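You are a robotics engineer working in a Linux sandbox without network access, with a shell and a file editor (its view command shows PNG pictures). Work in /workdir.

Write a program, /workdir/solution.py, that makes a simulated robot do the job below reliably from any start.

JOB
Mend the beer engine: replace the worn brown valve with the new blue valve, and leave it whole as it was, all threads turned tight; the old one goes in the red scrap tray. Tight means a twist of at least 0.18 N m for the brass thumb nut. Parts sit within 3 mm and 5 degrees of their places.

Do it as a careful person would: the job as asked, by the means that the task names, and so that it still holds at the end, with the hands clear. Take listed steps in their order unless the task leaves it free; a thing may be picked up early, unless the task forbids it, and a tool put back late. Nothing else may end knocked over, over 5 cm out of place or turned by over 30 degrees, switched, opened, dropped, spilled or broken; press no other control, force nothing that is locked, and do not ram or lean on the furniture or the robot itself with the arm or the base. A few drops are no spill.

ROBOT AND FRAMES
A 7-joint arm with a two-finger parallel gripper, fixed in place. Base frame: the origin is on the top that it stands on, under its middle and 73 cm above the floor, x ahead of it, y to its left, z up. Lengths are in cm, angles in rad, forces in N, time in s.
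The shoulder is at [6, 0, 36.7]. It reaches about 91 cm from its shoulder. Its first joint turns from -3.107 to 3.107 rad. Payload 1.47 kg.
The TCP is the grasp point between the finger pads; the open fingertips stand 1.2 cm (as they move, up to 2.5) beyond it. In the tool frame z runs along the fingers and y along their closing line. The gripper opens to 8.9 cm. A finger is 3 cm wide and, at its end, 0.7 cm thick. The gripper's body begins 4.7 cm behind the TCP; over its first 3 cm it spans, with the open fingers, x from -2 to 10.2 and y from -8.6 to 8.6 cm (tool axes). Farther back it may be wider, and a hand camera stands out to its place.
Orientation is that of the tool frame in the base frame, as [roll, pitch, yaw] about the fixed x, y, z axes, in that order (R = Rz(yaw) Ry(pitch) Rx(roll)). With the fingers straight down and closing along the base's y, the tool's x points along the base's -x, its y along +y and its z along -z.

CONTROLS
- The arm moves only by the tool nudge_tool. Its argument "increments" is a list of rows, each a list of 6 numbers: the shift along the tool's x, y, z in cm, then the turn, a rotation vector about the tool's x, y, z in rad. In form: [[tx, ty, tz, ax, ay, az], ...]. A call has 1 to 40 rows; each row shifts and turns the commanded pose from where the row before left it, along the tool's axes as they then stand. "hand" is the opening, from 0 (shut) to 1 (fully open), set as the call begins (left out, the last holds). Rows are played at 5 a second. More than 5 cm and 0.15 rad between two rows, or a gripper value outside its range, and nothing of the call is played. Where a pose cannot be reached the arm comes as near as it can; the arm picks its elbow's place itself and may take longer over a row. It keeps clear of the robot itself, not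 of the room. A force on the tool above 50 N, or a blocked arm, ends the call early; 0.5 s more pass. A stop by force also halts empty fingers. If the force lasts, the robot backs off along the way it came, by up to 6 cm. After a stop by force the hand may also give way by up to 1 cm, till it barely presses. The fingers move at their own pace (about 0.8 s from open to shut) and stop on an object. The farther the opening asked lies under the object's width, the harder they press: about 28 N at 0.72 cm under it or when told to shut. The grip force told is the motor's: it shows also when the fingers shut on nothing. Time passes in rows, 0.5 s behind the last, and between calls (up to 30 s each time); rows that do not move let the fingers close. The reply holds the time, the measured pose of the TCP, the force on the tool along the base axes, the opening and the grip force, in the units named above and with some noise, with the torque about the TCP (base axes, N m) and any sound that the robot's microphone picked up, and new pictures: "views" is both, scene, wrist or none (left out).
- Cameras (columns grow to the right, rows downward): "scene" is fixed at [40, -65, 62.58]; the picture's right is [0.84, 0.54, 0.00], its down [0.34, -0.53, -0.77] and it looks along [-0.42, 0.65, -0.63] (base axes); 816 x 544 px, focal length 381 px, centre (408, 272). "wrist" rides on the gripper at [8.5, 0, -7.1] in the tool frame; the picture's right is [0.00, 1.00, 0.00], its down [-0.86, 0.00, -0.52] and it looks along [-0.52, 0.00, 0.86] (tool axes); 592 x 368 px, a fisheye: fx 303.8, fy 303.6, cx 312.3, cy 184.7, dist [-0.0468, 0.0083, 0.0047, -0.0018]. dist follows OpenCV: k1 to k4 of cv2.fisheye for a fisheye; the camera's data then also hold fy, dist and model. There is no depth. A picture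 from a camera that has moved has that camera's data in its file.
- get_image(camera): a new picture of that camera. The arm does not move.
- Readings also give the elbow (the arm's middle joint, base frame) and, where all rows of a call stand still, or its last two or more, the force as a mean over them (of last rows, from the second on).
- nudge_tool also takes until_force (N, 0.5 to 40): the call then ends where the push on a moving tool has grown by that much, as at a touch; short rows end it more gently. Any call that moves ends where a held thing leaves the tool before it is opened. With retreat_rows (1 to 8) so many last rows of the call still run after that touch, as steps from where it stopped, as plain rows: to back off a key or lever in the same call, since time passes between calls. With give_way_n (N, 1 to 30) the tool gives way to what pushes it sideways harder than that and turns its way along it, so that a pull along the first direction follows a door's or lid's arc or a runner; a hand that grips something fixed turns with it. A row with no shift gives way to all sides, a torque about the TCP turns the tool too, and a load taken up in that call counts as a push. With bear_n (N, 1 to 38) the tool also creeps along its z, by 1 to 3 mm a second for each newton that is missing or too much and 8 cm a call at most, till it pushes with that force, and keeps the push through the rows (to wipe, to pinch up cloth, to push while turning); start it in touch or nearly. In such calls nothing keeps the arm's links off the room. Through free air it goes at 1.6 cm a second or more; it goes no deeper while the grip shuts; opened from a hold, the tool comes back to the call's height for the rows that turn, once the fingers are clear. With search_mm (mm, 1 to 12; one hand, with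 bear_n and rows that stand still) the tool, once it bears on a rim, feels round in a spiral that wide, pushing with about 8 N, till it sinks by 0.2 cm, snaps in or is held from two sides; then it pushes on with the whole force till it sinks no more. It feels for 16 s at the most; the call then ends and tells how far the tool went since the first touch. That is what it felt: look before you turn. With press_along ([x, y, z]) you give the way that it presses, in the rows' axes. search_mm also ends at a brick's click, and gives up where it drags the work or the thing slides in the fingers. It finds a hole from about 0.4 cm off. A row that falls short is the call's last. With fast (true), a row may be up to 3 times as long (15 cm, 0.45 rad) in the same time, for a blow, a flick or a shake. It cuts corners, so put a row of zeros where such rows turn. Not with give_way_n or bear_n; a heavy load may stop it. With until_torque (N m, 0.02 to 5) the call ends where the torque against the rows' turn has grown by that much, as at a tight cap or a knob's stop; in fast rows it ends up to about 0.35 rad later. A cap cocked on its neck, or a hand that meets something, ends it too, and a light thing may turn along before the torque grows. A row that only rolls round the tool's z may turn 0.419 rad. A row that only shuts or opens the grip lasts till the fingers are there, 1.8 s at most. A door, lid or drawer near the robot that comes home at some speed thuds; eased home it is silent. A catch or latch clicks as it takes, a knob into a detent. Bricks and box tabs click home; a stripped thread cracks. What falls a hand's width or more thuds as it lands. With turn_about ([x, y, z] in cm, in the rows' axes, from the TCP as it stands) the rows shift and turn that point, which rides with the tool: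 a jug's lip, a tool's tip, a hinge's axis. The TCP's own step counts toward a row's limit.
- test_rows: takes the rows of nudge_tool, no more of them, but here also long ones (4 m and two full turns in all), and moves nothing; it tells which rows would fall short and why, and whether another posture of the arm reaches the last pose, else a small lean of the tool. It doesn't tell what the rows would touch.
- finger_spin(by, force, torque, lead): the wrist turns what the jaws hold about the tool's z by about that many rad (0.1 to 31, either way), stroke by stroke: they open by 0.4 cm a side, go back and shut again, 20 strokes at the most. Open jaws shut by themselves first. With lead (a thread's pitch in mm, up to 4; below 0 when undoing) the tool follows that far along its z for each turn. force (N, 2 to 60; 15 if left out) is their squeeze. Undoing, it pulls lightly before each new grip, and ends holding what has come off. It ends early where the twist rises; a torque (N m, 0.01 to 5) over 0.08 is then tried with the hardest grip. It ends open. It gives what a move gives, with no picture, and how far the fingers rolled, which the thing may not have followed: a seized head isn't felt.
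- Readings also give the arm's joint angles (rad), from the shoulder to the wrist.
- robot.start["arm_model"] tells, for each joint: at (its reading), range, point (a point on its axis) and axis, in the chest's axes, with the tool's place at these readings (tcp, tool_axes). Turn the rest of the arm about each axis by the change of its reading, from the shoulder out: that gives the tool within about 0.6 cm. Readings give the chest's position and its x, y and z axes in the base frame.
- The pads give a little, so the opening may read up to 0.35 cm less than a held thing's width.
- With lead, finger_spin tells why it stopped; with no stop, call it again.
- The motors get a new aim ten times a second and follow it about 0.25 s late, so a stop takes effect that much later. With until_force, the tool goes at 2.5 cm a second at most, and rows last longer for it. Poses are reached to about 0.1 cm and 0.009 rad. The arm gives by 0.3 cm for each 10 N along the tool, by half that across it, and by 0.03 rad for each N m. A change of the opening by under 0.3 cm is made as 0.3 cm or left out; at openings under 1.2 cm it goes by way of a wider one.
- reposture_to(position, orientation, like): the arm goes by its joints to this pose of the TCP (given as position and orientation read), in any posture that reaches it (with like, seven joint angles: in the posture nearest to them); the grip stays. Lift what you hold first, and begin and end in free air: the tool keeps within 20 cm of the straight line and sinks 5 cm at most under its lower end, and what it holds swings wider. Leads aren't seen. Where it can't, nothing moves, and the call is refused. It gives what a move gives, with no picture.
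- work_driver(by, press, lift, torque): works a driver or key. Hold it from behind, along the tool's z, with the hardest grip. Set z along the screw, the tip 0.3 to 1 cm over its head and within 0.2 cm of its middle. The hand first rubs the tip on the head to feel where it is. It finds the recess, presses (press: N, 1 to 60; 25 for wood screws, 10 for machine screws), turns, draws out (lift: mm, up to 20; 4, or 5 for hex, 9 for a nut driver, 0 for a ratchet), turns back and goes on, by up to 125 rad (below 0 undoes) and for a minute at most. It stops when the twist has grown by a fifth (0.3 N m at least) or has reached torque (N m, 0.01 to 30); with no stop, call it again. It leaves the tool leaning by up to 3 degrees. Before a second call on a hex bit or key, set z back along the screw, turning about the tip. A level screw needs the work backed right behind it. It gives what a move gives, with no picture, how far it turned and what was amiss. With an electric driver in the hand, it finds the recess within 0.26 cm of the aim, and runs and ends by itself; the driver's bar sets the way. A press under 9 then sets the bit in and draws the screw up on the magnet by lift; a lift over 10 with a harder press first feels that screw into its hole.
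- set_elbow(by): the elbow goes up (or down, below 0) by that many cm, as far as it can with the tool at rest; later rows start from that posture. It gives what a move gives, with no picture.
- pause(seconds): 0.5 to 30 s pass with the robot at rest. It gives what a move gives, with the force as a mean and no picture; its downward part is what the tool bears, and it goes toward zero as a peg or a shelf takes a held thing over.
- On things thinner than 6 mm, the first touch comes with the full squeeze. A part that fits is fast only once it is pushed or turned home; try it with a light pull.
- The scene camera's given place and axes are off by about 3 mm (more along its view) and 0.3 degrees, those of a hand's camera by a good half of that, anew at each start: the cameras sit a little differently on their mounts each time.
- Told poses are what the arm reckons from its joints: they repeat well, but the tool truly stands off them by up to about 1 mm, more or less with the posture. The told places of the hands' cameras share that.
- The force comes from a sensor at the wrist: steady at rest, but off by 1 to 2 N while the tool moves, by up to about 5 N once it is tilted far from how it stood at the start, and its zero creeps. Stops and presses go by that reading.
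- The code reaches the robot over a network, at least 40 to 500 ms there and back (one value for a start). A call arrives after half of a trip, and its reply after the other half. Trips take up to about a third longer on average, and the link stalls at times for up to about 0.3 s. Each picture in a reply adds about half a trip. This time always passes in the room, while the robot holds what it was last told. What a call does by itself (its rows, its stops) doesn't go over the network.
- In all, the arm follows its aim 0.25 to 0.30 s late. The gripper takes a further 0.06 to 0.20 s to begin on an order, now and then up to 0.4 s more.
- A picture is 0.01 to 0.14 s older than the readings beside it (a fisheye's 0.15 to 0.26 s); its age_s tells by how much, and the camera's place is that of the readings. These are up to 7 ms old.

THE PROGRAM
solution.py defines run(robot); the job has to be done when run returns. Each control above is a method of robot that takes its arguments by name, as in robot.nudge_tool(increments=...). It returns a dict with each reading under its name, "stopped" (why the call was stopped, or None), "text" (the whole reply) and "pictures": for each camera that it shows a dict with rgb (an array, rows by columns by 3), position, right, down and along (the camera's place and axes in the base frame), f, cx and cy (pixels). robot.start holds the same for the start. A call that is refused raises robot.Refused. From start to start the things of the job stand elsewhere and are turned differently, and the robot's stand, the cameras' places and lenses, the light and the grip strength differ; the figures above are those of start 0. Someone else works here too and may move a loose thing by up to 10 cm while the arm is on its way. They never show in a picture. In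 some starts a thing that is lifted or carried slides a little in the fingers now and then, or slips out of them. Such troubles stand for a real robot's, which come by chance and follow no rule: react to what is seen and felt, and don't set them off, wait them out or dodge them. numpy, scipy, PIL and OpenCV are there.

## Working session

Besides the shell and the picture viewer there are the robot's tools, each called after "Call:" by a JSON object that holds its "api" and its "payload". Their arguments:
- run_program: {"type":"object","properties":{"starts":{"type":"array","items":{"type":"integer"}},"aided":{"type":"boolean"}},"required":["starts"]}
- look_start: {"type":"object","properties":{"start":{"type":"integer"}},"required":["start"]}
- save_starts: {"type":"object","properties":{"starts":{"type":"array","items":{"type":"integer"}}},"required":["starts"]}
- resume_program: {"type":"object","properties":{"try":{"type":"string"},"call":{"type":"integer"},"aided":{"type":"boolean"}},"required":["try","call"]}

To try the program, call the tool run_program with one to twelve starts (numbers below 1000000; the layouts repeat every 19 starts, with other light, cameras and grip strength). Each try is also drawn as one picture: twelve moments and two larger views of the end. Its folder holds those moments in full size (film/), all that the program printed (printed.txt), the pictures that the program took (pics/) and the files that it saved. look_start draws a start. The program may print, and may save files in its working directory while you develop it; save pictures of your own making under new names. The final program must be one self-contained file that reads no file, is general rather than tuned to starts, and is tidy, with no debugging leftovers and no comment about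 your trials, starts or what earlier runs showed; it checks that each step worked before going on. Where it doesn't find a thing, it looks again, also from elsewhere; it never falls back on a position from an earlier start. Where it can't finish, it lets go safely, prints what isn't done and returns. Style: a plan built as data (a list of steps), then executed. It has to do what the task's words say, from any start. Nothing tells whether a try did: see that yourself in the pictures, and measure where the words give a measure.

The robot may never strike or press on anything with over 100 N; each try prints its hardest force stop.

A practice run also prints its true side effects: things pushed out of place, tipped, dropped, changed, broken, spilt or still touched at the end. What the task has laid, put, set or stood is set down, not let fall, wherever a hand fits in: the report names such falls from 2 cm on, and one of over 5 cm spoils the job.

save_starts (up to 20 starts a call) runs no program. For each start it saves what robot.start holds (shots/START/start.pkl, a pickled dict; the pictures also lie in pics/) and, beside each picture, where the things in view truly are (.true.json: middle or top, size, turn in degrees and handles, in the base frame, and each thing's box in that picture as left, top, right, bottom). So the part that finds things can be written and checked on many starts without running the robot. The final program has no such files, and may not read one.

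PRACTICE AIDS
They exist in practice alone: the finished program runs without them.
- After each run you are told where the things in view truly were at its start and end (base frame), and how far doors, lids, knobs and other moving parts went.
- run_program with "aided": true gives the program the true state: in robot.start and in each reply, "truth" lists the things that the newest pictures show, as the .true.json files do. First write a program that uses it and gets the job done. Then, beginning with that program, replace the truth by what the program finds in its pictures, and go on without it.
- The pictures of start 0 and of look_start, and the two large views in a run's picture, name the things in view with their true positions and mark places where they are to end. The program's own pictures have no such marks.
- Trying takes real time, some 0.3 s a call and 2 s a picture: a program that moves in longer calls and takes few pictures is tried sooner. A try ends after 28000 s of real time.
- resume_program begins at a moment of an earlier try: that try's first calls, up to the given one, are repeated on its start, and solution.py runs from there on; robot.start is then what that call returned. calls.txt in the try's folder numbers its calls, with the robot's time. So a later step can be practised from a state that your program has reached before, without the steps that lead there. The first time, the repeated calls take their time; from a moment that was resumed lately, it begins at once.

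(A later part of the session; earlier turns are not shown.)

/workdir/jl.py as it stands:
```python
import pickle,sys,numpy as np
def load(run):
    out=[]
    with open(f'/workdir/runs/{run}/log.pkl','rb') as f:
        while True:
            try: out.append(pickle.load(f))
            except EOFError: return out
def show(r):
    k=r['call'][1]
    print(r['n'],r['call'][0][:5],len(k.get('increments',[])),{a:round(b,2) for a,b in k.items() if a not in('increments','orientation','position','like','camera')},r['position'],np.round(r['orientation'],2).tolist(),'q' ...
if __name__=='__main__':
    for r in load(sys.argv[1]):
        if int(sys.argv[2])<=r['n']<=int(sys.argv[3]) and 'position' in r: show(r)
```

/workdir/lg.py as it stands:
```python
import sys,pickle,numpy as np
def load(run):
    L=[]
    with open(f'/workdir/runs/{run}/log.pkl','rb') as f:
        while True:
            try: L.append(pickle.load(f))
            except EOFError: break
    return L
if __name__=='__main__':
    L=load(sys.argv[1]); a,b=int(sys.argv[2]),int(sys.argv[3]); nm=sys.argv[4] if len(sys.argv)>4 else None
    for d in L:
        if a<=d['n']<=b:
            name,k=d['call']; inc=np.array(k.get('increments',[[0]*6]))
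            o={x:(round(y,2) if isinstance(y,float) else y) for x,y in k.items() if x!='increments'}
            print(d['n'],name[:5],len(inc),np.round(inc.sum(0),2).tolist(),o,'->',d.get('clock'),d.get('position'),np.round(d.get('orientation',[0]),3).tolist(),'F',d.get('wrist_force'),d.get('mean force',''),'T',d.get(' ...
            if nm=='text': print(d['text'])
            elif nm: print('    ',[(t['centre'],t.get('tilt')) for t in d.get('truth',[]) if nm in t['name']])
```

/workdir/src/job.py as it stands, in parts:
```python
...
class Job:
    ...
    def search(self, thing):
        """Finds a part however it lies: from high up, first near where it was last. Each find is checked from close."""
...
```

```bash
cd /workdir && cat exp/drop2.py; cat src/dev.py
```

```text
def run(robot):
    try: run2(robot)
    except Exception:
        import traceback; note('CRASH', traceback.format_exc())
def run2(robot):
    raw = robot; robot = Logged(robot); job = Job(robot); arm = job.arm
    rng = np.random.default_rng(int(abs(raw.start['position'][0]) * 1000) + SEED)
    targets = set(int(t) for t in rng.choice(CHOICES, DROPS, replace=False))
    note('TARGETS', sorted(targets))
    follow = arm.follow; armed = [False]; carry = job.carry; now = [0]
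    def my_follow(path, rest=0, **k):
        if armed[0] and len(path) > 4 and not k:
            armed[0] = False
            n = int(rng.integers(2, len(path) - 1)); th = job.hold.thing
            follow(path[:n]); at = job.held_pose()
            follow(path[n:n + 3], hand=min((arm.width + 0.8) / FULL_OPENING, 1)); follow([], 2)
            note('DROP', th.name, n, len(path), at, job.bench.local(at[:3]))
            return follow(path[n + 3:], 4, hand=th.kind.squeeze / FULL_OPENING)
        return follow(path, rest, **k)
    def my_carry(*a, **k):
        armed[0] = now[0] in targets; targets.discard(now[0])
        try: return carry(*a, **k)
        finally: armed[0] = False
    arm.follow = my_follow; job.carry = my_carry
    for index, step in enumerate(PLAN):
        now[0] = index
        note('==', index, *step)
        try:
            job.do(*step)
        except (Trouble, robot.Refused) as trouble:
            note('GIVE UP', trouble)
            job.give_up()
            print(f"Stopped: {trouble}.")
            return
    print("The beer engine is mended.")
SEED = 2; DROPS = 2; CHOICES = [3, 4, 5, 6, 7, 8, 9, 10, 11, 12, 13, 14]

import pickle, time
STATE = {'n': 0, 'clock': 0, 'truth': [], 'last': None}
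def fmt(a):
    if isinstance(a, (list, tuple)): return '(' + ' '.join(fmt(x) for x in a) + ')'
    if isinstance(a, np.ndarray): return '[' + ' '.join('%.2f' % x if abs(x) > 0.02 or x == 0 else '%.3f' % x for x in a.ravel()) + ']'
    if isinstance(a, float): return '%.2f' % a
    return str(a)
def note(*a):
    with open('log.txt', 'a') as f: f.write('%d %.0fs ' % (STATE['n'], STATE['clock']) + ' '.join(fmt(x) for x in a) + '\n')
NAMES = {'near nut': 'brass thumb nut', 'far nut': 'brass thumb nut', 'barrel': 'clear barrel', 'old valve': 'worn brown valve', 'new valve': 'blue valve', 'tray': 'red scrap tray'}
def true_thing(name, near):
    ts = [t for t in STATE['truth'] if t['name'] == NAMES.get(name, name)]
    return min(ts, key=lambda t: np.linalg.norm(np.array(t['centre']) - near[:3])) if ts else None
def truth(name, pose):
    t = true_thing(name, pose)
    return 'T(%.2f %.2f z%.1f t%s y%s)' % (t['centre'][0] - pose[0], t['centre'][1] - pose[1], t['foot_top_z'][0], t.get('tilt'), t['yaw']) if t else ''
def truth_in_hand(name):
    r = STATE['last']; p = np.array(r['position']); t = true_thing(name, p)
    if not t: return ''
    R = Rotation.from_euler('xyz', r['orientation']).as_matrix()
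    return 'H' + fmt((np.array([*t['centre'][:2], t['foot_top_z'][0]]) - p) @ R) + 't%s' % t.get('tilt')
class Logged:
    def __init__(s, robot):
        s.r = robot; s.start = robot.start; s.Refused = robot.Refused; STATE['truth'] = robot.start.get('truth', []); STATE['last'] = robot.start; s.prev = {}
    def __getattr__(s, name):
        def call(**k):
            r = getattr(s.r, name)(**k); STATE['n'] += 1
            if 'position' in r: STATE['last'] = r; STATE['clock'] = r['clock']
            if r.get('truth'):
                STATE['truth'] = r['truth']
            d = {x: y for x, y in r.items() if x != 'pictures'}; d['call'] = (name, k); d['n'] = STATE['n']
            with open('log.pkl', 'ab') as f: pickle.dump(d, f)
            for l in r['text'].split('\n'):
                if 'heard' in l or ('reach' in l and name != 'test_rows') or (r.get('stopped') and l.startswith('stopped') and not any(u in k for u in ('until_force', 'until_torque'))): note('!!', l[:150])
            return r
        return call

RESUME = None
def save_state(job, index):
    import zlib
    b = job.bench and {k: v for k, v in vars(job.bench).items() if k not in ('cells',)}
    if b: b['room'], b['inland'] = (np.round(np.minimum(b[k], 12) * 8).astype(np.uint8) for k in ('room', 'inland')); b['fixtures'] = b['fixtures'].astype(np.float32)
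    plain = {k: v for k, v in vars(job).items() if k not in ('robot', 'arm', 'bench', 'things', 'views', 'hold')}
    d = dict(n=STATE['n'], index=index, plain=plain, bench=b, mount=job.arm.mount, aim=(job.arm.aim, job.arm.aim_axes),
             things={n: ([k for k, v in globals().items() if v is t.kind][0], {a: b for a, b in vars(t).items() if a not in ('name', 'kind')}) for n, t in job.things.items()})
    open('state_%d.bin' % index, 'wb').write(zlib.compress(pickle.dumps(d)))
def load_state(job):
    import zlib, base64
    if RESUME is None: return 0
    d = pickle.loads(zlib.decompress(base64.b64decode(RESUME)))
    vars(job).update(d['plain']); job.arm.mount = d['mount']; job.arm.aim, job.arm.aim_axes = d['aim']; STATE['n'] = d['n']
    job.things = {n: Thing(n, globals()[k], **rest) for n, (k, rest) in d['things'].items()}
    b = job.bench = Bench.__new__(Bench); vars(b).update(d['bench']); b.cells = lattice([0, 0], b.HALF, b.CELL)
    b.room, b.inland = b.room / 8, b.inland / 8
    return d['index']
```

```bash
cd /workdir && python3 - <<'E'
from jl import load
import numpy as np
L=load('048_start75')
for r in L:
    if r['n'] in (955,956):
        print(r['call'][1]); print(r['text'][:900]); print()
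E
ls runs/048_start75; ls runs | wc -l; ls runs/*/log.pkl | wc -l
```

```text
{'increments': [[0.0, 0.0, 0.09, 0.0, 0.0, 0.0], [0.0, 0.0, 0.09, 0.0, 0.0, 0.0], [0.0, 0.0, 0.09, 0.0, 0.0, 0.0], [0.0, 0.0, 0.09, 0.0, 0.0, 0.0], [0.0, 0.0, 0.09, 0.0, 0.0, 0.0], [0.0, 0.0, 0.09, 0.0, 0.0, 0.0], [0.0, 0.0, 0.09, 0.0, 0.0, 0.0], [0.0, 0.0, 0.09, 0.0, 0.0, 0.0], [0.0, 0.0, 0.09, 0.0, 0.0, 0.0], [0.0, 0.0, 0.09, 0.0, 0.0, 0.0]], 'until_force': 4}
clock: 1782.2
position: [18.41, -17.38, 14.85]
orientation: [3.136, -0.005, 1.351]
wrist_force: [0.8, -0.2, -0.6]
ft_torque: [-0.1, -0.04, 0.01]
width: 2.8
grasp_force: 18.1
joint angles: [-0.464, -0.656, -0.744, 3.101, -0.7, 0.682, -1.866]
elbow: [-8.81, 3.51, 62.29]
joints allow a turn about the tool's z of: [5.585, -1.571]
chest position: [0.01, 0.0, 36.7]
chest axes: [[1.0, 0.0, 0.0], [0.0, 1.0, 0.0], [0.0, 0.0, 1.0]]

{'increments': [[0.0, 0.0, 0.05, 0.0, 0.0, 0.0], [0.0, 0.0, 0.06, 0.0, 0.0, 0.0], [0.0, 0.0, 0.05, 0.0, 0.0, 0.0], [0.0, 0.0, 0.06, 0.0, 0.0, 0.0], [0.0, 0.0, 0.05, 0.0, 0.0, 0.0], [0.0, 0.0, 0.06, 0.0, 0.0, 0.0], [0.0, 0.0, 0.05, 0.0, 0.0, 0.0], [0.0, 0.0, 0.06, 0.0, 0.0, 0.0], [0.0, 0.0, 0.05, 0.0, 0.0, 0.0], [0.0, 0.0, 0.06, 0.0, 0.0, 0.0]], 'until_force': 3}
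clock: 1783.5
position: [18.43, -17.4, 14.65]
orientation: [3.136, -0.005, 1.351]
wrist_force: [2.1, -1.3, -3.3]
ft_torque: [-0.12, -0.01, 0.01]
width: 2.8
grasp_force: 18.1
joint angles: [-0.461, -0.641, -0.749, 3.101, -0.703, 0.667, -1.864]
elbow: [-8.49, 3.22, 62.51]
joints allow a turn about the tool's z of: [5.585, -1.571]
chest position: [0.01, 0.0, 36.7]
chest axes: [[1.0, 0.0, 0.0], [0.0, 1.0, 0.0], [0.0, 0.0, 1.0]]
stops so far: 1, the hardest at 101 N
stopped in row 3: the force on the tool passed its limit at 101 N (the readings are from after the stop); the commanded pose is now the measured one

calls.txt
film
film.png
log.pkl
log.txt
pics
printed.txt
solution.py
183
141
```

```bash
cd /workdir && python3 - <<'E'
from jl import load
import numpy as np,glob,re
n=0;out=[]
for p in sorted(glob.glob('runs/*/log.pkl')):
    run=p.split('/')[1]
    if int(run[:3])<27: continue
    try: L=load(run)
    except Exception as e: continue
    for i,r in enumerate(L):
        s=r.get('stopped') or ''
        if 'passed its limit' in s:
            k=r['call'][1]
            out.append((run,r['n'],r['call'][0],{a:round(b,2) for a,b in k.items() if a not in('increments','orientation','position','like')},r['position'],re.search(r'at (\d+) N',s).group(1),r['width']))
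        k=r['call'][1]
        if k.get('until_force')==3 and 2.6<r.get('width',0)<2.9 and 14.2<r['position'][2]<15: n+=1
print(n)
for o in out: print(o)
E
```

```text
104
('027_start10', 640, 'nudge_tool', {}, [38.63, -4.33, 14.21], '50', 3.84)
('035_start118', 810, 'reposture_to', {}, [41.3, 4.33, 15.51], '81', 4.56)
('048_start75', 956, 'nudge_tool', {'until_force': 3}, [18.43, -17.4, 14.65], '101', 2.8)
```

```bash
cd /workdir && sed -n '1,3p;953,958p' runs/048_start75/calls.txt | cut -c1-200
cat > solution.py <<'E'
import numpy as np
def show(tag, r):
    nuts = [(t['centre'], t['foot_top_z'], t.get('tilt'), t['yaw']) for t in r.get('truth', []) if 'nut' in t['name']]
    print(tag, r['position'], r['wrist_force'], r['width'], (r['stopped'] or '')[:70], nuts)
def run(robot):
    show('start', robot.start)
    r = robot.nudge_tool(increments=[[0,0,0.055,0,0,0]]*10, until_force=3, views='wrist'); show('down', r)
E
```

```text
1 0.9 s nudge_tool
2 8.3 s nudge_tool
3 8.6 s get_image
953 1778.1 s nudge_tool
954 1779.3 s nudge_tool
955 1782.2 s nudge_tool
956 1783.5 s nudge_tool
957 1787.5 s nudge_tool
958 1789.6 s nudge_tool
```

Call:
{"api": "resume_program", "payload": {"try": "048_start75", "call": 955, "aided": true}}

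```text
start 75: the program ran to its end; ended at 1791 s after 1 calls; force stops 1, the hardest at 50 N; side effects: engine nut is still touched; engine valve worn was dropped, not set down; picture: runs/049_start75/film.png
truly, at the start (base frame, cm): blue valve middle [39.8, -28.0, 1.2], turned -70.0 degrees; clear barrel middle [21.7, -20.7, 6.2], turned -45.0 degrees; piston middle [21.7, -20.7, 8.7], turned -45.0 degrees; top plate middle [21.7, -20.7, 11.4], turned -45.0 degrees; brass thumb nut middle [18.5, -17.5, 12.1], turned -45.0 degrees; brass thumb nut middle [25.0, -24.0, 12.1], turned -45.0 degrees; scrap tray top [35.6, -39.4, 0.4], turned 83.0 degrees; leaflet middle [42.5, -8.1, 13.3], turned -44.0 degrees; red scrap tray middle [35.6, -39.4, 1.4], turned 83.0 degrees
truly, at the end (base frame, cm): blue valve middle [37.2, -32.5, 1.2], turned -94.0 degrees; clear barrel middle [21.8, -20.7, 6.2], turned -14.0 degrees; piston middle [21.8, -20.8, 8.7], turned -45.0 degrees; top plate middle [37.9, -23.0, 1.2], turned -45.0 degrees; brass thumb nut middle [18.5, -17.5, 12.7], turned 162.0 degrees; brass thumb nut middle [25.0, -24.0, 12.2], turned -144.0 degrees; worn brown valve middle [29.7, -21.3, 1.8], turned -37.0 degrees; scrap tray top [35.6, -39.8, 0.4], turned 83.0 degrees; leaflet middle [42.5, -8.1, 13.3], turned -44.0 degrees; red scrap tray middle [35.6, -39.8, 1.4], turned 83.0 degrees
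start [18.46, -17.36, 14.84] [-0.1, 0.5, -0.6] 2.77  [([18.4, -17.4, 12.9], [12.2, 13.7], 1, 162.0), ([25.0, -24.0, 12.2], [11.4, 12.9], 0, -144.0)]
down [18.46, -17.37, 14.64] [1.3, -0.9, -1.7] 2.77 stopped in row 4: the force on the tool changed by as much as was aske [([18.5, -17.5, 12.7], [12.0, 13.5], 0, 162.0), ([25.0, -24.0, 12.2], [11.4, 12.9], 0, -144.0)]
```

```bash
cd /workdir && cat > solution.py <<'E'
import numpy as np
def show(tag, r):
    nuts = [(t['centre'], t['foot_top_z'], t.get('tilt'), t['yaw']) for t in r.get('truth', []) if 'nut' in t['name']]
    print(tag, r['position'], r['wrist_force'], r['width'], (r['stopped'] or '')[:70], nuts[:1])
def run(robot):
    show('start', robot.start)
    r = robot.nudge_tool(increments=[[0]*6]*2, hand=3.5/8.89, views='wrist'); show('open', r)
    r = robot.nudge_tool(increments=[[0,0,0.2,0,0,0]]+[[0]*6], views='wrist'); show('down', r)
    r = robot.nudge_tool(increments=[[0]*6]*3, hand=2.45/8.89, views='wrist'); show('shut', r)
    r = robot.nudge_tool(increments=[[0,0,0.005,0,0,0.29]]*16, until_torque=0.12, views='wrist'); show('turn', r)
    r = robot.nudge_tool(increments=[[0,0,-0.06,0,0,0]]*9, until_force=5, views='wrist'); show('pull', r)
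E
```

```text
(no output)
```

Call:
{"api": "resume_program", "payload": {"try": "048_start75", "call": 955, "aided": true}}

```text
start 75: the program ran to its end; ended at 1801 s after 5 calls; force stops 0; side effects: engine nut is still touched; engine valve worn was dropped, not set down; picture: runs/050_start75/film.png
truly, at the start (base frame, cm): blue valve middle [39.8, -28.0, 1.2], turned -70.0 degrees; clear barrel middle [21.7, -20.7, 6.2], turned -45.0 degrees; piston middle [21.7, -20.7, 8.7], turned -45.0 degrees; top plate middle [21.7, -20.7, 11.4], turned -45.0 degrees; brass thumb nut middle [18.5, -17.5, 12.1], turned -45.0 degrees; brass thumb nut middle [25.0, -24.0, 12.1], turned -45.0 degrees; scrap tray top [35.6, -39.4, 0.4], turned 83.0 degrees; leaflet middle [42.5, -8.1, 13.3], turned -44.0 degrees; red scrap tray middle [35.6, -39.4, 1.4], turned 83.0 degrees
truly, at the end (base frame, cm): blue valve middle [37.2, -32.5, 1.2], turned -94.0 degrees; clear barrel middle [21.8, -20.7, 6.2], turned -14.0 degrees; piston middle [21.8, -20.8, 8.7], turned -45.0 degrees; top plate middle [37.9, -23.0, 1.2], turned -45.0 degrees; brass thumb nut middle [18.5, -17.5, 12.7], turned -112.0 degrees; brass thumb nut middle [25.0, -24.0, 12.2], turned -144.0 degrees; worn brown valve middle [29.7, -21.3, 1.8], turned -37.0 degrees; scrap tray top [35.6, -39.8, 0.4], turned 83.0 degrees; leaflet middle [42.5, -8.1, 13.3], turned -44.0 degrees; red scrap tray middle [35.6, -39.8, 1.4], turned 83.0 degrees
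start [18.46, -17.35, 14.83] [0.1, 0.5, -0.6] 2.77  [([18.4, -17.4, 12.9], [12.2, 13.7], 1, 158.0)]
open [18.45, -17.34, 14.83] [-0.1, 0.7, -0.1] 3.47  [([18.5, -17.5, 12.7], [12.0, 13.5], 0, 157.0)]
down [18.45, -17.33, 14.61] [-0.2, 0.7, -0.1] 3.47  [([18.5, -17.5, 12.7], [12.0, 13.5], 0, 157.0)]
shut [18.5, -17.35, 14.64] [-0.5, 0.7, -0.1] 2.72  [([18.5, -17.5, 12.7], [12.0, 13.5], 0, 156.0)]
turn [18.39, -17.44, 14.52] [-7.7, -4.2, 4.1] 2.72  [([18.5, -17.5, 12.7], [11.9, 13.4], 0, -112.0)]
pull [18.39, -17.44, 14.52] [-3.3, -3.0, -0.1] 2.72 stopped in row 6: the force on the tool changed by as much as was aske [([18.5, -17.5, 12.7], [11.9, 13.4], 0, -112.0)]
```

```bash
cd /workdir && cat runs/0[3-4]*/log.txt | grep -E "enter (near|far) nut" | python3 -c "
import sys,re,numpy as np,collections
c=collections.Counter()
for l in sys.stdin:
    b=re.findall(r'\[([^\]]*)\]',l)
    z=float(b[2].split()[2]); st='True' in l; t=re.search(r' z([\d.]+)',l)
    c[(st,round(z*20)/20,t and t.group(1))]+=1
for k in sorted(c,key=str): print(k,c[k])
"
```

```text
(False, 12.05, '12.2') 1
(False, 12.1, '12.1') 16
(False, 12.1, '12.2') 2
(False, 12.15, '11.5') 1
(False, 12.15, '12.1') 21
(False, 12.15, '12.2') 15
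(False, 12.2, '12.1') 5
(False, 12.2, '12.2') 16
(False, 12.2, '12.3') 1
(False, 12.25, '12.2') 6
(False, 12.25, '12.3') 1
(False, 12.35, '12.4') 1
(True, 12.1, '12.0') 1
(True, 12.3, '12.3') 1
(True, 12.35, '12.4') 1
(True, 12.6, '12.7') 1
(True, 12.65, '12.7') 1
(True, 12.65, '12.8') 2
(True, 12.7, '12.7') 7
(True, 12.7, '12.8') 4
(True, 12.75, '12.7') 5
(True, 12.75, '12.8') 4
(True, 12.8, '12.7') 3
(True, 12.8, '12.8') 8
(True, 12.85, '12.7') 1
(True, 12.85, '12.8') 4
(True, 12.9, '12.8') 1
```

```bash
cd /workdir && grep -n -A22 "== 14" runs/048_start62/log.txt | cut -c1-210; python3 jl.py 048_start62 972 984 | cut -c1-230
```

```text
196:907 1634s == 14 run_on near nut
197-907 1634s grip near nut 48.97 -1.32 0.30
198-915 1648s see near nut [32.55 -2.10 0.00 0.00 0.00 0.00] 0.86 moved [0.001 0.04] T(-0.05 -0.10 z0.0 t0 y40.0)
199-923 1657s see near nut [32.53 -2.07 0.00 0.00 0.00 0.00] 0.77 moved [-0.018 0.04] T(-0.03 -0.13 z0.0 t0 y40.0)
200-930 1665s hold near nut [0.45 -0.00 3.06] 0.30 seen [0.36 0.018 3.10] w 2.82 H[0.54 0.02 3.04]t0
201-930 1665s park near nut [14.70 5.60 0.00] 0.00 0 0.80
202-930 1665s carry 26 [3.63 2.66 2.85 2.97 3.02 2.48 3.73 2.48 2.48]
203-935 1678s track near nut slid [-0.02 -0.005 0.03] 0.79 H[0.48 0.05 3.01]t0
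204-937 1682s down near nut [44.70 11.22 0.02 -0.004 0.000 0.003] False [0.30 -1.60 0.80] T(-0.00 -0.02 z0.0 t0 y120.0)
205-939 1685s grip near nut 0.32 -0.28 0.00
206-947 1699s see near nut [44.70 11.21 0.00 -0.004 0.00 0.00] 0.94 moved [-0.004 -0.009] T(0.00 -0.01 z0.0 t0 y120.0)
207-955 1708s see near nut [44.69 11.19 0.00 -0.004 0.00 0.00] 0.91 moved [-0.002 -0.03] T(0.01 0.01 z0.0 t0 y120.0)
208-962 1716s hold near nut [-0.018 0.00 2.62] -0.00 seen [-0.13 0.010 2.70] w 2.82 H[-0.013 0.05 2.62]t0
209-962 1716s carry 31 [2.00 2.60 2.60 5.27 6.90 7.48 9.71 12.31 13.51 16.38 16.38]
210-967 1730s track near nut slid [0.019 -0.011 0.03] 0.90 H[-0.002 0.03 2.61]t1
211-976 1743s enter near nut [0.00 0.00] [-0.003 -0.04] [25.35 5.70 12.36 2.59 0.000 -0.003] [0.40 -1.90 0.20] False T(-0.05 -0.00 z12.4 t1 y-92.0)
212-977 1746s rests [25.35 5.70 12.36 2.59 0.000 -0.003] [0.10 -2.00 0.10] T(-0.05 -0.00 z12.4 t1 y-92.0)
213-978 1748s !! out of reach, approached as far as the arm can: row 6 (row 6: the arm would meet the robot's body; short by 0.0 cm and 0.052 rad)
214-978 1748s on 0 False [0.20 -1.70 0.30] -0.02 [25.32 5.70 14.92] T(0.01 0.01 z12.3 t1 y172.0)
215-980 1750s == 15 tighten near nut
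216-989 1761s see near nut [24.90 5.68 11.40 0.00 0.00 0.00] 0.88 moved [-0.49 -0.006] T(0.50 0.02 z12.0 t0 y174.0)
217-996 1770s see near nut [24.73 5.68 11.40 0.00 0.00 0.00] 0.87 moved [-0.17 0.001] T(0.67 0.02 z12.0 t0 y174.0)
218-1014 1802s tight 0.00 -0.89 2.69 T(0.50 0.02 z11.9 t0 y-35.0)
972 nudge 2 {} [25.37, 5.65, 15.61] [3.14, 0.0, 2.58] q [0.04, -0.71, 0.4, 3.16, 0.41, 0.69, -2.55] F [0.4, -1.9, 0.2] w 2.82 
973 nudge 2 {} [25.41, 5.76, 15.71] [-3.14, -0.0, 2.58] q [0.04, -0.7, 0.4, 3.15, 0.41, 0.7, -2.55] F [0.4, -2.2, 0.1] w 2.82 
974 nudge 2 {} [25.35, 5.65, 15.68] [3.14, 0.0, 2.58] q [0.04, -0.72, 0.4, 3.16, 0.41, 0.7, -2.55] F [0.4, -1.7, 0.2] w 2.82 
975 nudge 2 {} [25.36, 5.66, 15.69] [3.14, 0.0, 2.58] q [0.04, -0.72, 0.4, 3.16, 0.41, 0.7, -2.55] F [0.4, -1.9, 0.2] w 2.82 
976 nudge 10 {'until_force': 4} [25.33, 5.71, 14.98] [3.14, 0.0, 2.58] q [0.05, -0.67, 0.41, 3.17, 0.42, 0.65, -2.55] F [0.4, -1.9, 0.2] w 2.82 
977 nudge 10 {'until_force': 3} [25.33, 5.71, 14.98] [3.14, 0.0, 2.58] q [0.05, -0.67, 0.41, 3.17, 0.42, 0.65, -2.55] F [0.1, -2.0, 0.1] w 2.82 
978 nudge 16 {'until_torque': 0.12} [25.32, 5.7, 14.92] [-3.14, 0.0, 0.92] q [0.04, -0.66, 0.42, 3.16, 0.43, 0.65, -0.88] F [0.2, -1.7, 0.3] w 2.82 
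979 nudge 1 {'hand': 0.43} [25.36, 5.69, 14.99] [-3.14, 0.0, 0.92] q [0.04, -0.67, 0.42, 3.16, 0.43, 0.65, -0.89] F [0.3, -2.1, 0.8] w 3.81 
980 nudge 1 {} [25.31, 5.7, 17.42] [3.14, 0.0, 0.92] q [0.04, -0.81, 0.39, 3.14, 0.39, 0.82, -0.88] F [0.7, -1.8, 0.5] w 3.81 
981 nudge 1 {} [25.42, 5.76, 19.03] [3.14, 0.0, 0.92] q [0.03, -0.87, 0.37, 3.11, 0.36, 0.9, -0.87] F [0.6, -1.6, 0.7] w 3.81 
982 nudge 8 {'hand': 0.43} [25.41, 5.7, 18.99] [-3.14, 0.0, -0.0] q [-0.13, -0.92, 0.57, 3.09, 0.55, 0.96, -0.09] F [0.6, -1.7, 0.5] w 3.81 
983 nudge 1 {} [25.38, 5.72, 19.0] [3.14, 0.0, 0.0] q [-0.12, -0.92, 0.57, 3.1, 0.55, 0.96, -0.09] F [0.5, -1.8, 0.9] w 3.81 
984 nudge 2 {'until_force': 4} [25.39, 5.74, 17.39] [3.14, 0.0, 0.0] q [-0.04, -0.82, 0.5, 3.13, 0.49, 0.84, -0.03] F [0.3, -1.6, 0.9] w 3.81 
```

```bash
cd /workdir && tail -32 runs/048_start76/log.txt | cut -c1-200; python3 jl.py 048_start76 338 364 | cut -c1-200
```

```text
223 377s TROUBLE the piston slipped out of the fingers
235 396s guess piston 0.80 [17.79 -40.34 2.57 -1.43 1.73 0.28] T(-0.19 0.02 z-2.6 t101 y172.0)
244 419s checked ((0.78 [17.74 -40.35 2.71 -1.43 1.75 0.28])) T(-0.13 0.01 z-2.6 t101 y172.0)
244 419s grip piston inf 1.29 0.00
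245 419s any piston -1.85 w 2.60 down [-0.29 0.20 -0.94] [7.36 11.38 5.56] 0
255 447s lay [14.85 -11.18 2.35] [1.54 -1.57 -0.000] 1.00
255 447s carry 31 [7.75 7.84 9.43 13.39 17.39 13.39 9.02 15.02 18.23 16.23 10.23]
261 468s down piston [-5.47 -49.81 2.27 1.53 -1.57 0.007] False [-0.40 0.30 0.50] T(-0.06 -0.04 z-0.9 t89 y0.0)
273 488s guess piston 0.68 [-6.71 -49.22 2.75 1.43 -1.78 0.18] T(-0.07 0.03 z-2.6 t101 y-12.0)
282 516s checked ((0.69 [-6.71 -49.20 2.67 1.65 -1.72 0.14])) T(0.04 -0.06 z-2.6 t101 y-12.0)
282 516s grip piston 353.39 0.17 0.00
302 546s hold piston [8.41 0.00 0.23] 1.73 seen None w 1.19 H[2.77 0.13 5.36]t101
302 546s lay [14.75 -11.20 2.80] [-1.57 -1.76 0.006] 1.00
302 546s carry 2 [4.82]
308 556s down piston [-5.52 -49.72 2.91 -1.58 -1.76 0.014] False [-0.30 0.20 0.30] T(-0.03 -0.13 z-2.6 t102 y-7.0)
320 575s guess piston 0.76 [-5.08 -49.77 2.80 1.54 -1.78 -0.04] T(-0.11 -0.05 z-2.7 t101 y-7.0)
330 604s checked ((0.69 [-5.11 -49.76 2.66 1.76 -1.74 -0.07])) T(0.05 -0.10 z-2.7 t101 y-7.0)
331 604s grip piston 128.72 0.26 -1.00
344 628s hold piston [5.16 -0.00 8.14] 0.74 seen None w 1.19 H[-2.36 0.04 6.37]t101
346 628s park piston [4.90 9.80 0.00] 0.00 1 0.80
346 628s carry 32 [1.27 5.28 5.28 5.25 5.90 5.79 8.04 7.64 8.30 8.73 7.49]
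352 646s down piston [15.46 -40.08 0.30 -1.58 -0.09 -0.001] False [-0.10 0.00 0.30] T(-0.05 0.06 z-0.1 t7 y36.0)
355 649s !! out of reach, approached as far as the arm can: row 1 (row 1: joint 5, 6 at its end (1 is at the shoulder); short by 2.9 cm and 0.0 rad)
355 649s TROUBLE the arm cannot rise
356 650s !! out of reach, approached as far as the arm can: row 1 (row 1: joint 5, 6 at its end (1 is at the shoulder); short by 2.5 cm and 0.0 rad)
356 650s TROUBLE the arm cannot rise
357 651s !! out of reach, approached as far as the arm can: row 1 (row 1: joint 5, 6 at its end (1 is at the shoulder); short by 2.5 cm and 0.0 rad)
357 651s TROUBLE the arm cannot rise
358 652s !! out of reach, approached as far as the arm can: row 1 (row 1: joint 5, 6 at its end (1 is at the shoulder); short by 2.4 cm and 0.0 rad)
358 652s TROUBLE the arm cannot rise
358 652s GIVE UP the arm cannot rise
359 653s !! out of reach, approached as far as the arm can: row 1 (row 1: joint 5, 6 at its end (1 is at the shoulder); short by 2.5 cm and 0.0 rad)
338 nudge 2 {} [-5.5, -40.13, 2.7] [3.14, -1.0, -1.52] q [-1.8, 0.65, -0.2, 2.6, 2.67, 1.14, -3.07] F [-0.1, 0.2, 0.0] w 3.17 
339 nudge 2 {} [-5.49, -40.13, 2.7] [3.14, -1.0, -1.52] q [-1.8, 0.65, -0.2, 2.6, 2.67, 1.14, -3.07] F [0.0, 0.1, -0.1] w 3.17 
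340 nudge 2 {} [-5.6, -40.17, 2.71] [3.14, -1.0, -1.52] q [-1.8, 0.65, -0.21, 2.6, 2.66, 1.14, -3.06] F [0.0, 0.2, -0.1] w 3.17 
341 nudge 2 {} [-5.49, -40.11, 2.67] [-3.13, -1.0, -1.54] q [-1.8, 0.65, -0.21, 2.6, 2.66, 1.14, -3.06] F [-0.1, 0.0, -0.2] w 3.17 
342 nudge 2 {} [-5.49, -40.1, 2.65] [3.14, -1.0, -1.52] q [-1.8, 0.65, -0.21, 2.6, 2.66, 1.14, -3.06] F [0.0, 0.1, -0.1] w 3.17 
343 nudge 2 {} [-5.56, -40.13, 2.75] [3.14, -1.0, -1.53] q [-1.8, 0.65, -0.21, 2.6, 2.66, 1.14, -3.06] F [0.0, 0.3, -0.2] w 3.17 
344 nudge 1 {'hand': 0.0} [-5.55, -40.13, 2.74] [-3.14, -1.0, -1.53] q [-1.8, 0.65, -0.21, 2.6, 2.66, 1.14, -3.06] F [0.3, 0.3, -0.1] w 1.19 
347 nudge 5 {} [-5.52, -40.12, 9.49] [-3.14, -1.0, -1.53] q [-1.74, 0.36, -0.26, 2.7, 2.6, 0.95, -2.99] F [-0.1, 0.4, -1.3] w 1.19 
348 nudge 31 {} [15.42, -40.72, 15.52] [-3.14, 0.64, -1.57] q [-1.5, 1.21, 0.26, 0.93, 3.04, -1.64, -2.88] F [-0.3, 0.1, -0.9] w 1.19 
349 nudge 4 {'until_force': 4} [15.48, -40.87, 11.68] [-3.14, 0.65, -1.57] q [-1.5, 1.33, 0.27, 0.83, 3.02, -1.64, -2.88] F [0.0, 0.3, -1.2] w 1.19 
350 nudge 1 {} [15.44, -40.86, 11.68] [3.14, 0.65, -1.57] q [-1.5, 1.33, 0.27, 0.83, 3.02, -1.64, -2.88] F [0.0, 0.2, -1.1] w 1.19 
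351 nudge 2 {'until_force': 4} [15.49, -40.83, 10.15] [-3.14, 0.65, -1.57] q [-1.52, 1.38, 0.36, 0.8, 2.94, -1.63, -2.84] F [-0.2, 0.3, -1.2] w 1.19 
352 nudge 15 {'until_force': 2.5} [15.44, -40.89, 9.91] [-3.14, 0.65, -1.57] q [-1.55, 1.41, 0.46, 0.78, 2.84, -1.65, -2.8] F [-0.1, 0.0, 0.3] w 1.19 stopped in row 5: the force on the tool changed by
353 nudge 1 {'hand': 0.36} [15.44, -40.89, 9.91] [-3.14, 0.65, -1.57] q [-1.55, 1.41, 0.46, 0.78, 2.84, -1.65, -2.8] F [0.0, 0.0, 0.1] w 3.2 
354 nudge 2 {} [15.44, -40.73, 15.46] [-3.14, 0.65, -1.57] q [-1.49, 1.22, 0.24, 0.92, 3.06, -1.65, -2.88] F [0.0, -0.1, 0.1] w 3.2 
355 nudge 4 {} [15.43, -40.71, 15.45] [-3.14, 0.65, -1.58] q [-1.49, 1.22, 0.24, 0.92, 3.06, -1.65, -2.88] F [0.0, 0.1, 0.1] w 3.2 
356 nudge 4 {} [15.41, -40.72, 15.83] [-3.14, 0.65, -1.58] q [-1.5, 1.21, 0.24, 0.92, 3.06, -1.66, -2.88] F [-0.2, 0.2, 0.1] w 3.2 
357 nudge 4 {} [15.41, -40.71, 16.15] [-3.14, 0.65, -1.58] q [-1.5, 1.21, 0.24, 0.92, 3.06, -1.66, -2.88] F [0.0, -0.1, -0.1] w 3.2 
358 nudge 4 {} [15.42, -40.62, 16.49] [-3.14, 0.65, -1.58] q [-1.5, 1.19, 0.24, 0.94, 3.06, -1.66, -2.88] F [-0.1, 0.2, 0.3] w 3.2 
359 nudge 4 {} [15.4, -40.62, 16.81] [-3.14, 0.65, -1.58] q [-1.5, 1.18, 0.25, 0.94, 3.06, -1.66, -2.88] F [-0.3, 0.1, 0.1] w 3.2 
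```

```bash
cd /workdir && grep -n -E "== [34] |stroke" runs/048_start62/log.txt | head -6 | cut -c1-150; python3 jl.py 048_start62 48 70 | cut -c1-200; python3 lg.py 048_start62 977 977 text | cut -c1-300
```

```text
13:26 50s == 3 unscrew near nut
16:46 84s stroke 0 -0.02 [25.38 5.70 14.12] 2.75 T(0.01 0.01 z11.5 t0 y-97.0)
17:50 94s stroke 1 -0.04 [25.42 5.69 14.26] 2.72 T(0.01 0.01 z11.5 t0 y166.0)
18:54 103s stroke 2 -0.04 [25.41 5.69 14.32] 2.72 T(0.01 0.01 z11.6 t0 y69.0)
19:58 113s stroke 3 -0.04 [25.43 5.68 14.38] 2.75 T(0.01 0.01 z11.7 t0 y-27.0)
20:62 123s stroke 4 -0.03 [25.43 5.70 14.45] 2.82 T(0.01 0.01 z11.8 t0 y-123.0)
48 nudge 14 {} [25.44, 5.71, 14.19] [-3.14, 0.0, -2.01] q [0.6, -0.62, -0.53, 3.16, -0.55, 0.61, 2.62] F [-0.2, 0.1, 0.1] w 3.49 
49 nudge 1 {'hand': 0.28} [25.4, 5.71, 14.18] [-3.14, 0.0, -2.01] q [0.6, -0.62, -0.53, 3.16, -0.54, 0.61, 2.63] F [0.1, 0.1, -0.1] w 2.72 
50 nudge 12 {} [25.42, 5.69, 14.26] [3.14, 0.0, 2.58] q [1.1, -1.08, -1.24, 3.08, -1.22, 1.09, -1.55] F [-1.3, 0.0, -0.1] w 2.72 
51 nudge 1 {'hand': 0.39} [25.42, 5.69, 14.25] [3.14, 0.0, 2.58] q [1.1, -1.08, -1.24, 3.08, -1.22, 1.09, -1.54] F [-0.5, -0.1, -0.2] w 3.52 
52 nudge 14 {} [25.4, 5.71, 14.25] [-3.14, -0.0, -2.01] q [0.6, -0.63, -0.53, 3.16, -0.55, 0.62, 2.63] F [-0.2, -0.3, 0.0] w 3.52 
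53 nudge 1 {'hand': 0.28} [25.41, 5.71, 14.27] [-3.14, -0.0, -2.01] q [0.6, -0.63, -0.53, 3.16, -0.55, 0.62, 2.63] F [-0.1, -0.2, 0.0] w 2.72 
54 nudge 12 {} [25.41, 5.69, 14.32] [3.14, 0.0, 2.58] q [1.1, -1.09, -1.24, 3.08, -1.22, 1.1, -1.54] F [-1.1, -0.3, 0.1] w 2.72 
55 nudge 1 {'hand': 0.39} [25.41, 5.7, 14.32] [3.14, 0.0, 2.58] q [1.1, -1.09, -1.24, 3.08, -1.21, 1.1, -1.54] F [-0.3, -0.1, -0.3] w 3.55 
56 nudge 14 {} [25.45, 5.7, 14.32] [-3.14, 0.0, -2.02] q [0.6, -0.64, -0.53, 3.16, -0.55, 0.62, 2.63] F [-0.3, 0.0, -0.1] w 3.55 
57 nudge 1 {'hand': 0.28} [25.4, 5.71, 14.31] [-3.14, 0.0, -2.02] q [0.6, -0.64, -0.53, 3.16, -0.55, 0.62, 2.63] F [0.2, -0.2, -0.1] w 2.75 
58 nudge 12 {} [25.43, 5.68, 14.38] [3.14, 0.0, 2.59] q [1.11, -1.09, -1.24, 3.08, -1.21, 1.12, -1.54] F [-0.2, 0.1, 0.6] w 2.75 
59 nudge 1 {'hand': 0.39} [25.43, 5.68, 14.38] [3.14, 0.0, 2.59] q [1.11, -1.09, -1.24, 3.08, -1.21, 1.11, -1.54] F [-0.3, -0.2, -0.1] w 3.49 
60 nudge 14 {} [25.41, 5.71, 14.37] [-3.14, 0.0, -2.02] q [0.6, -0.64, -0.54, 3.16, -0.55, 0.62, 2.63] F [-0.4, -0.3, -0.4] w 3.49 
61 nudge 1 {'hand': 0.28} [25.42, 5.71, 14.38] [3.14, 0.0, -2.02] q [0.6, -0.64, -0.54, 3.16, -0.55, 0.63, 2.63] F [0.0, -0.6, -0.3] w 2.82 
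62 nudge 12 {} [25.43, 5.7, 14.45] [3.14, 0.0, 2.59] q [1.11, -1.1, -1.24, 3.08, -1.21, 1.12, -1.54] F [-0.4, 0.3, 0.0] w 2.82 
63 nudge 1 {'hand': 0.39} [25.43, 5.71, 14.45] [3.14, 0.0, 2.59] q [1.11, -1.1, -1.24, 3.08, -1.21, 1.12, -1.54] F [-0.2, -0.1, -0.2] w 3.49 
64 nudge 14 {} [25.43, 5.71, 14.47] [-3.14, -0.0, -2.01] q [0.61, -0.65, -0.54, 3.16, -0.55, 0.64, 2.64] F [-0.3, 0.0, 0.0] w 3.49 
65 nudge 1 {'hand': 0.28} [25.4, 5.73, 14.46] [-3.14, -0.0, -2.01] q [0.61, -0.65, -0.54, 3.16, -0.55, 0.64, 2.63] F [-1.4, -0.6, 1.2] w 2.75 
66 nudge 12 {} [25.42, 5.69, 14.54] [3.14, 0.0, 2.59] q [1.11, -1.12, -1.24, 3.08, -1.21, 1.13, -1.54] F [-0.7, -0.5, 0.4] w 2.75 
67 nudge 1 {'hand': 0.39} [25.42, 5.69, 14.54] [3.14, 0.0, 2.58] q [1.11, -1.11, -1.24, 3.08, -1.21, 1.13, -1.54] F [-0.3, -0.3, -0.2] w 3.49 
68 nudge 14 {} [25.39, 5.71, 14.5] [-3.14, -0.0, -2.01] q [0.61, -0.65, -0.54, 3.16, -0.56, 0.64, 2.64] F [0.0, -0.1, 0.0] w 3.49 
69 nudge 1 {'hand': 0.28} [25.41, 5.71, 14.51] [-3.14, -0.0, -2.01] q [0.61, -0.65, -0.54, 3.16, -0.56, 0.64, 2.64] F [0.0, 0.3, -0.1] w 2.69 
70 nudge 12 {} [25.44, 5.68, 14.59] [-3.14, 0.0, 2.58] q [1.12, -1.12, -1.24, 3.08, -1.21, 1.14, -1.54] F [-0.2, 0.8, 0.0] w 2.69 
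977 nudge 10 [0.0, 0.0, 0.55, 0.0, 0.0, 0.0] {'until_force': 3} -> 1745.7 [25.33, 5.71, 14.98] [3.14, 0.002, 2.585] F [0.1, -2.0, 0.1]  T [0.3, 0.07, -0.01] w 2.82 18.2 
clock: 1745.7
position: [25.33, 5.71, 14.98]
orientation: [3.14, 0.002, 2.585]
wrist_force: [0.1, -2.0, 0.1]
ft_torque: [0.3, 0.07, -0.01]
width: 2.82
grasp_force: 18.2
joint angles: [0.052, -0.672, 0.407, 3.166, 0.419, 0.648, -2.548]
elbow: [-8.51, 1.3, 62.61]
joints allow a turn about the tool's z of: [0.0, -0.524]
chest position: [0.01, -0.01, 36.7]
chest axes: [[1.0, 0.0, 0.0], [0.0, 1.0, 0.0], [0.0, 0.0, 1.0]]
```

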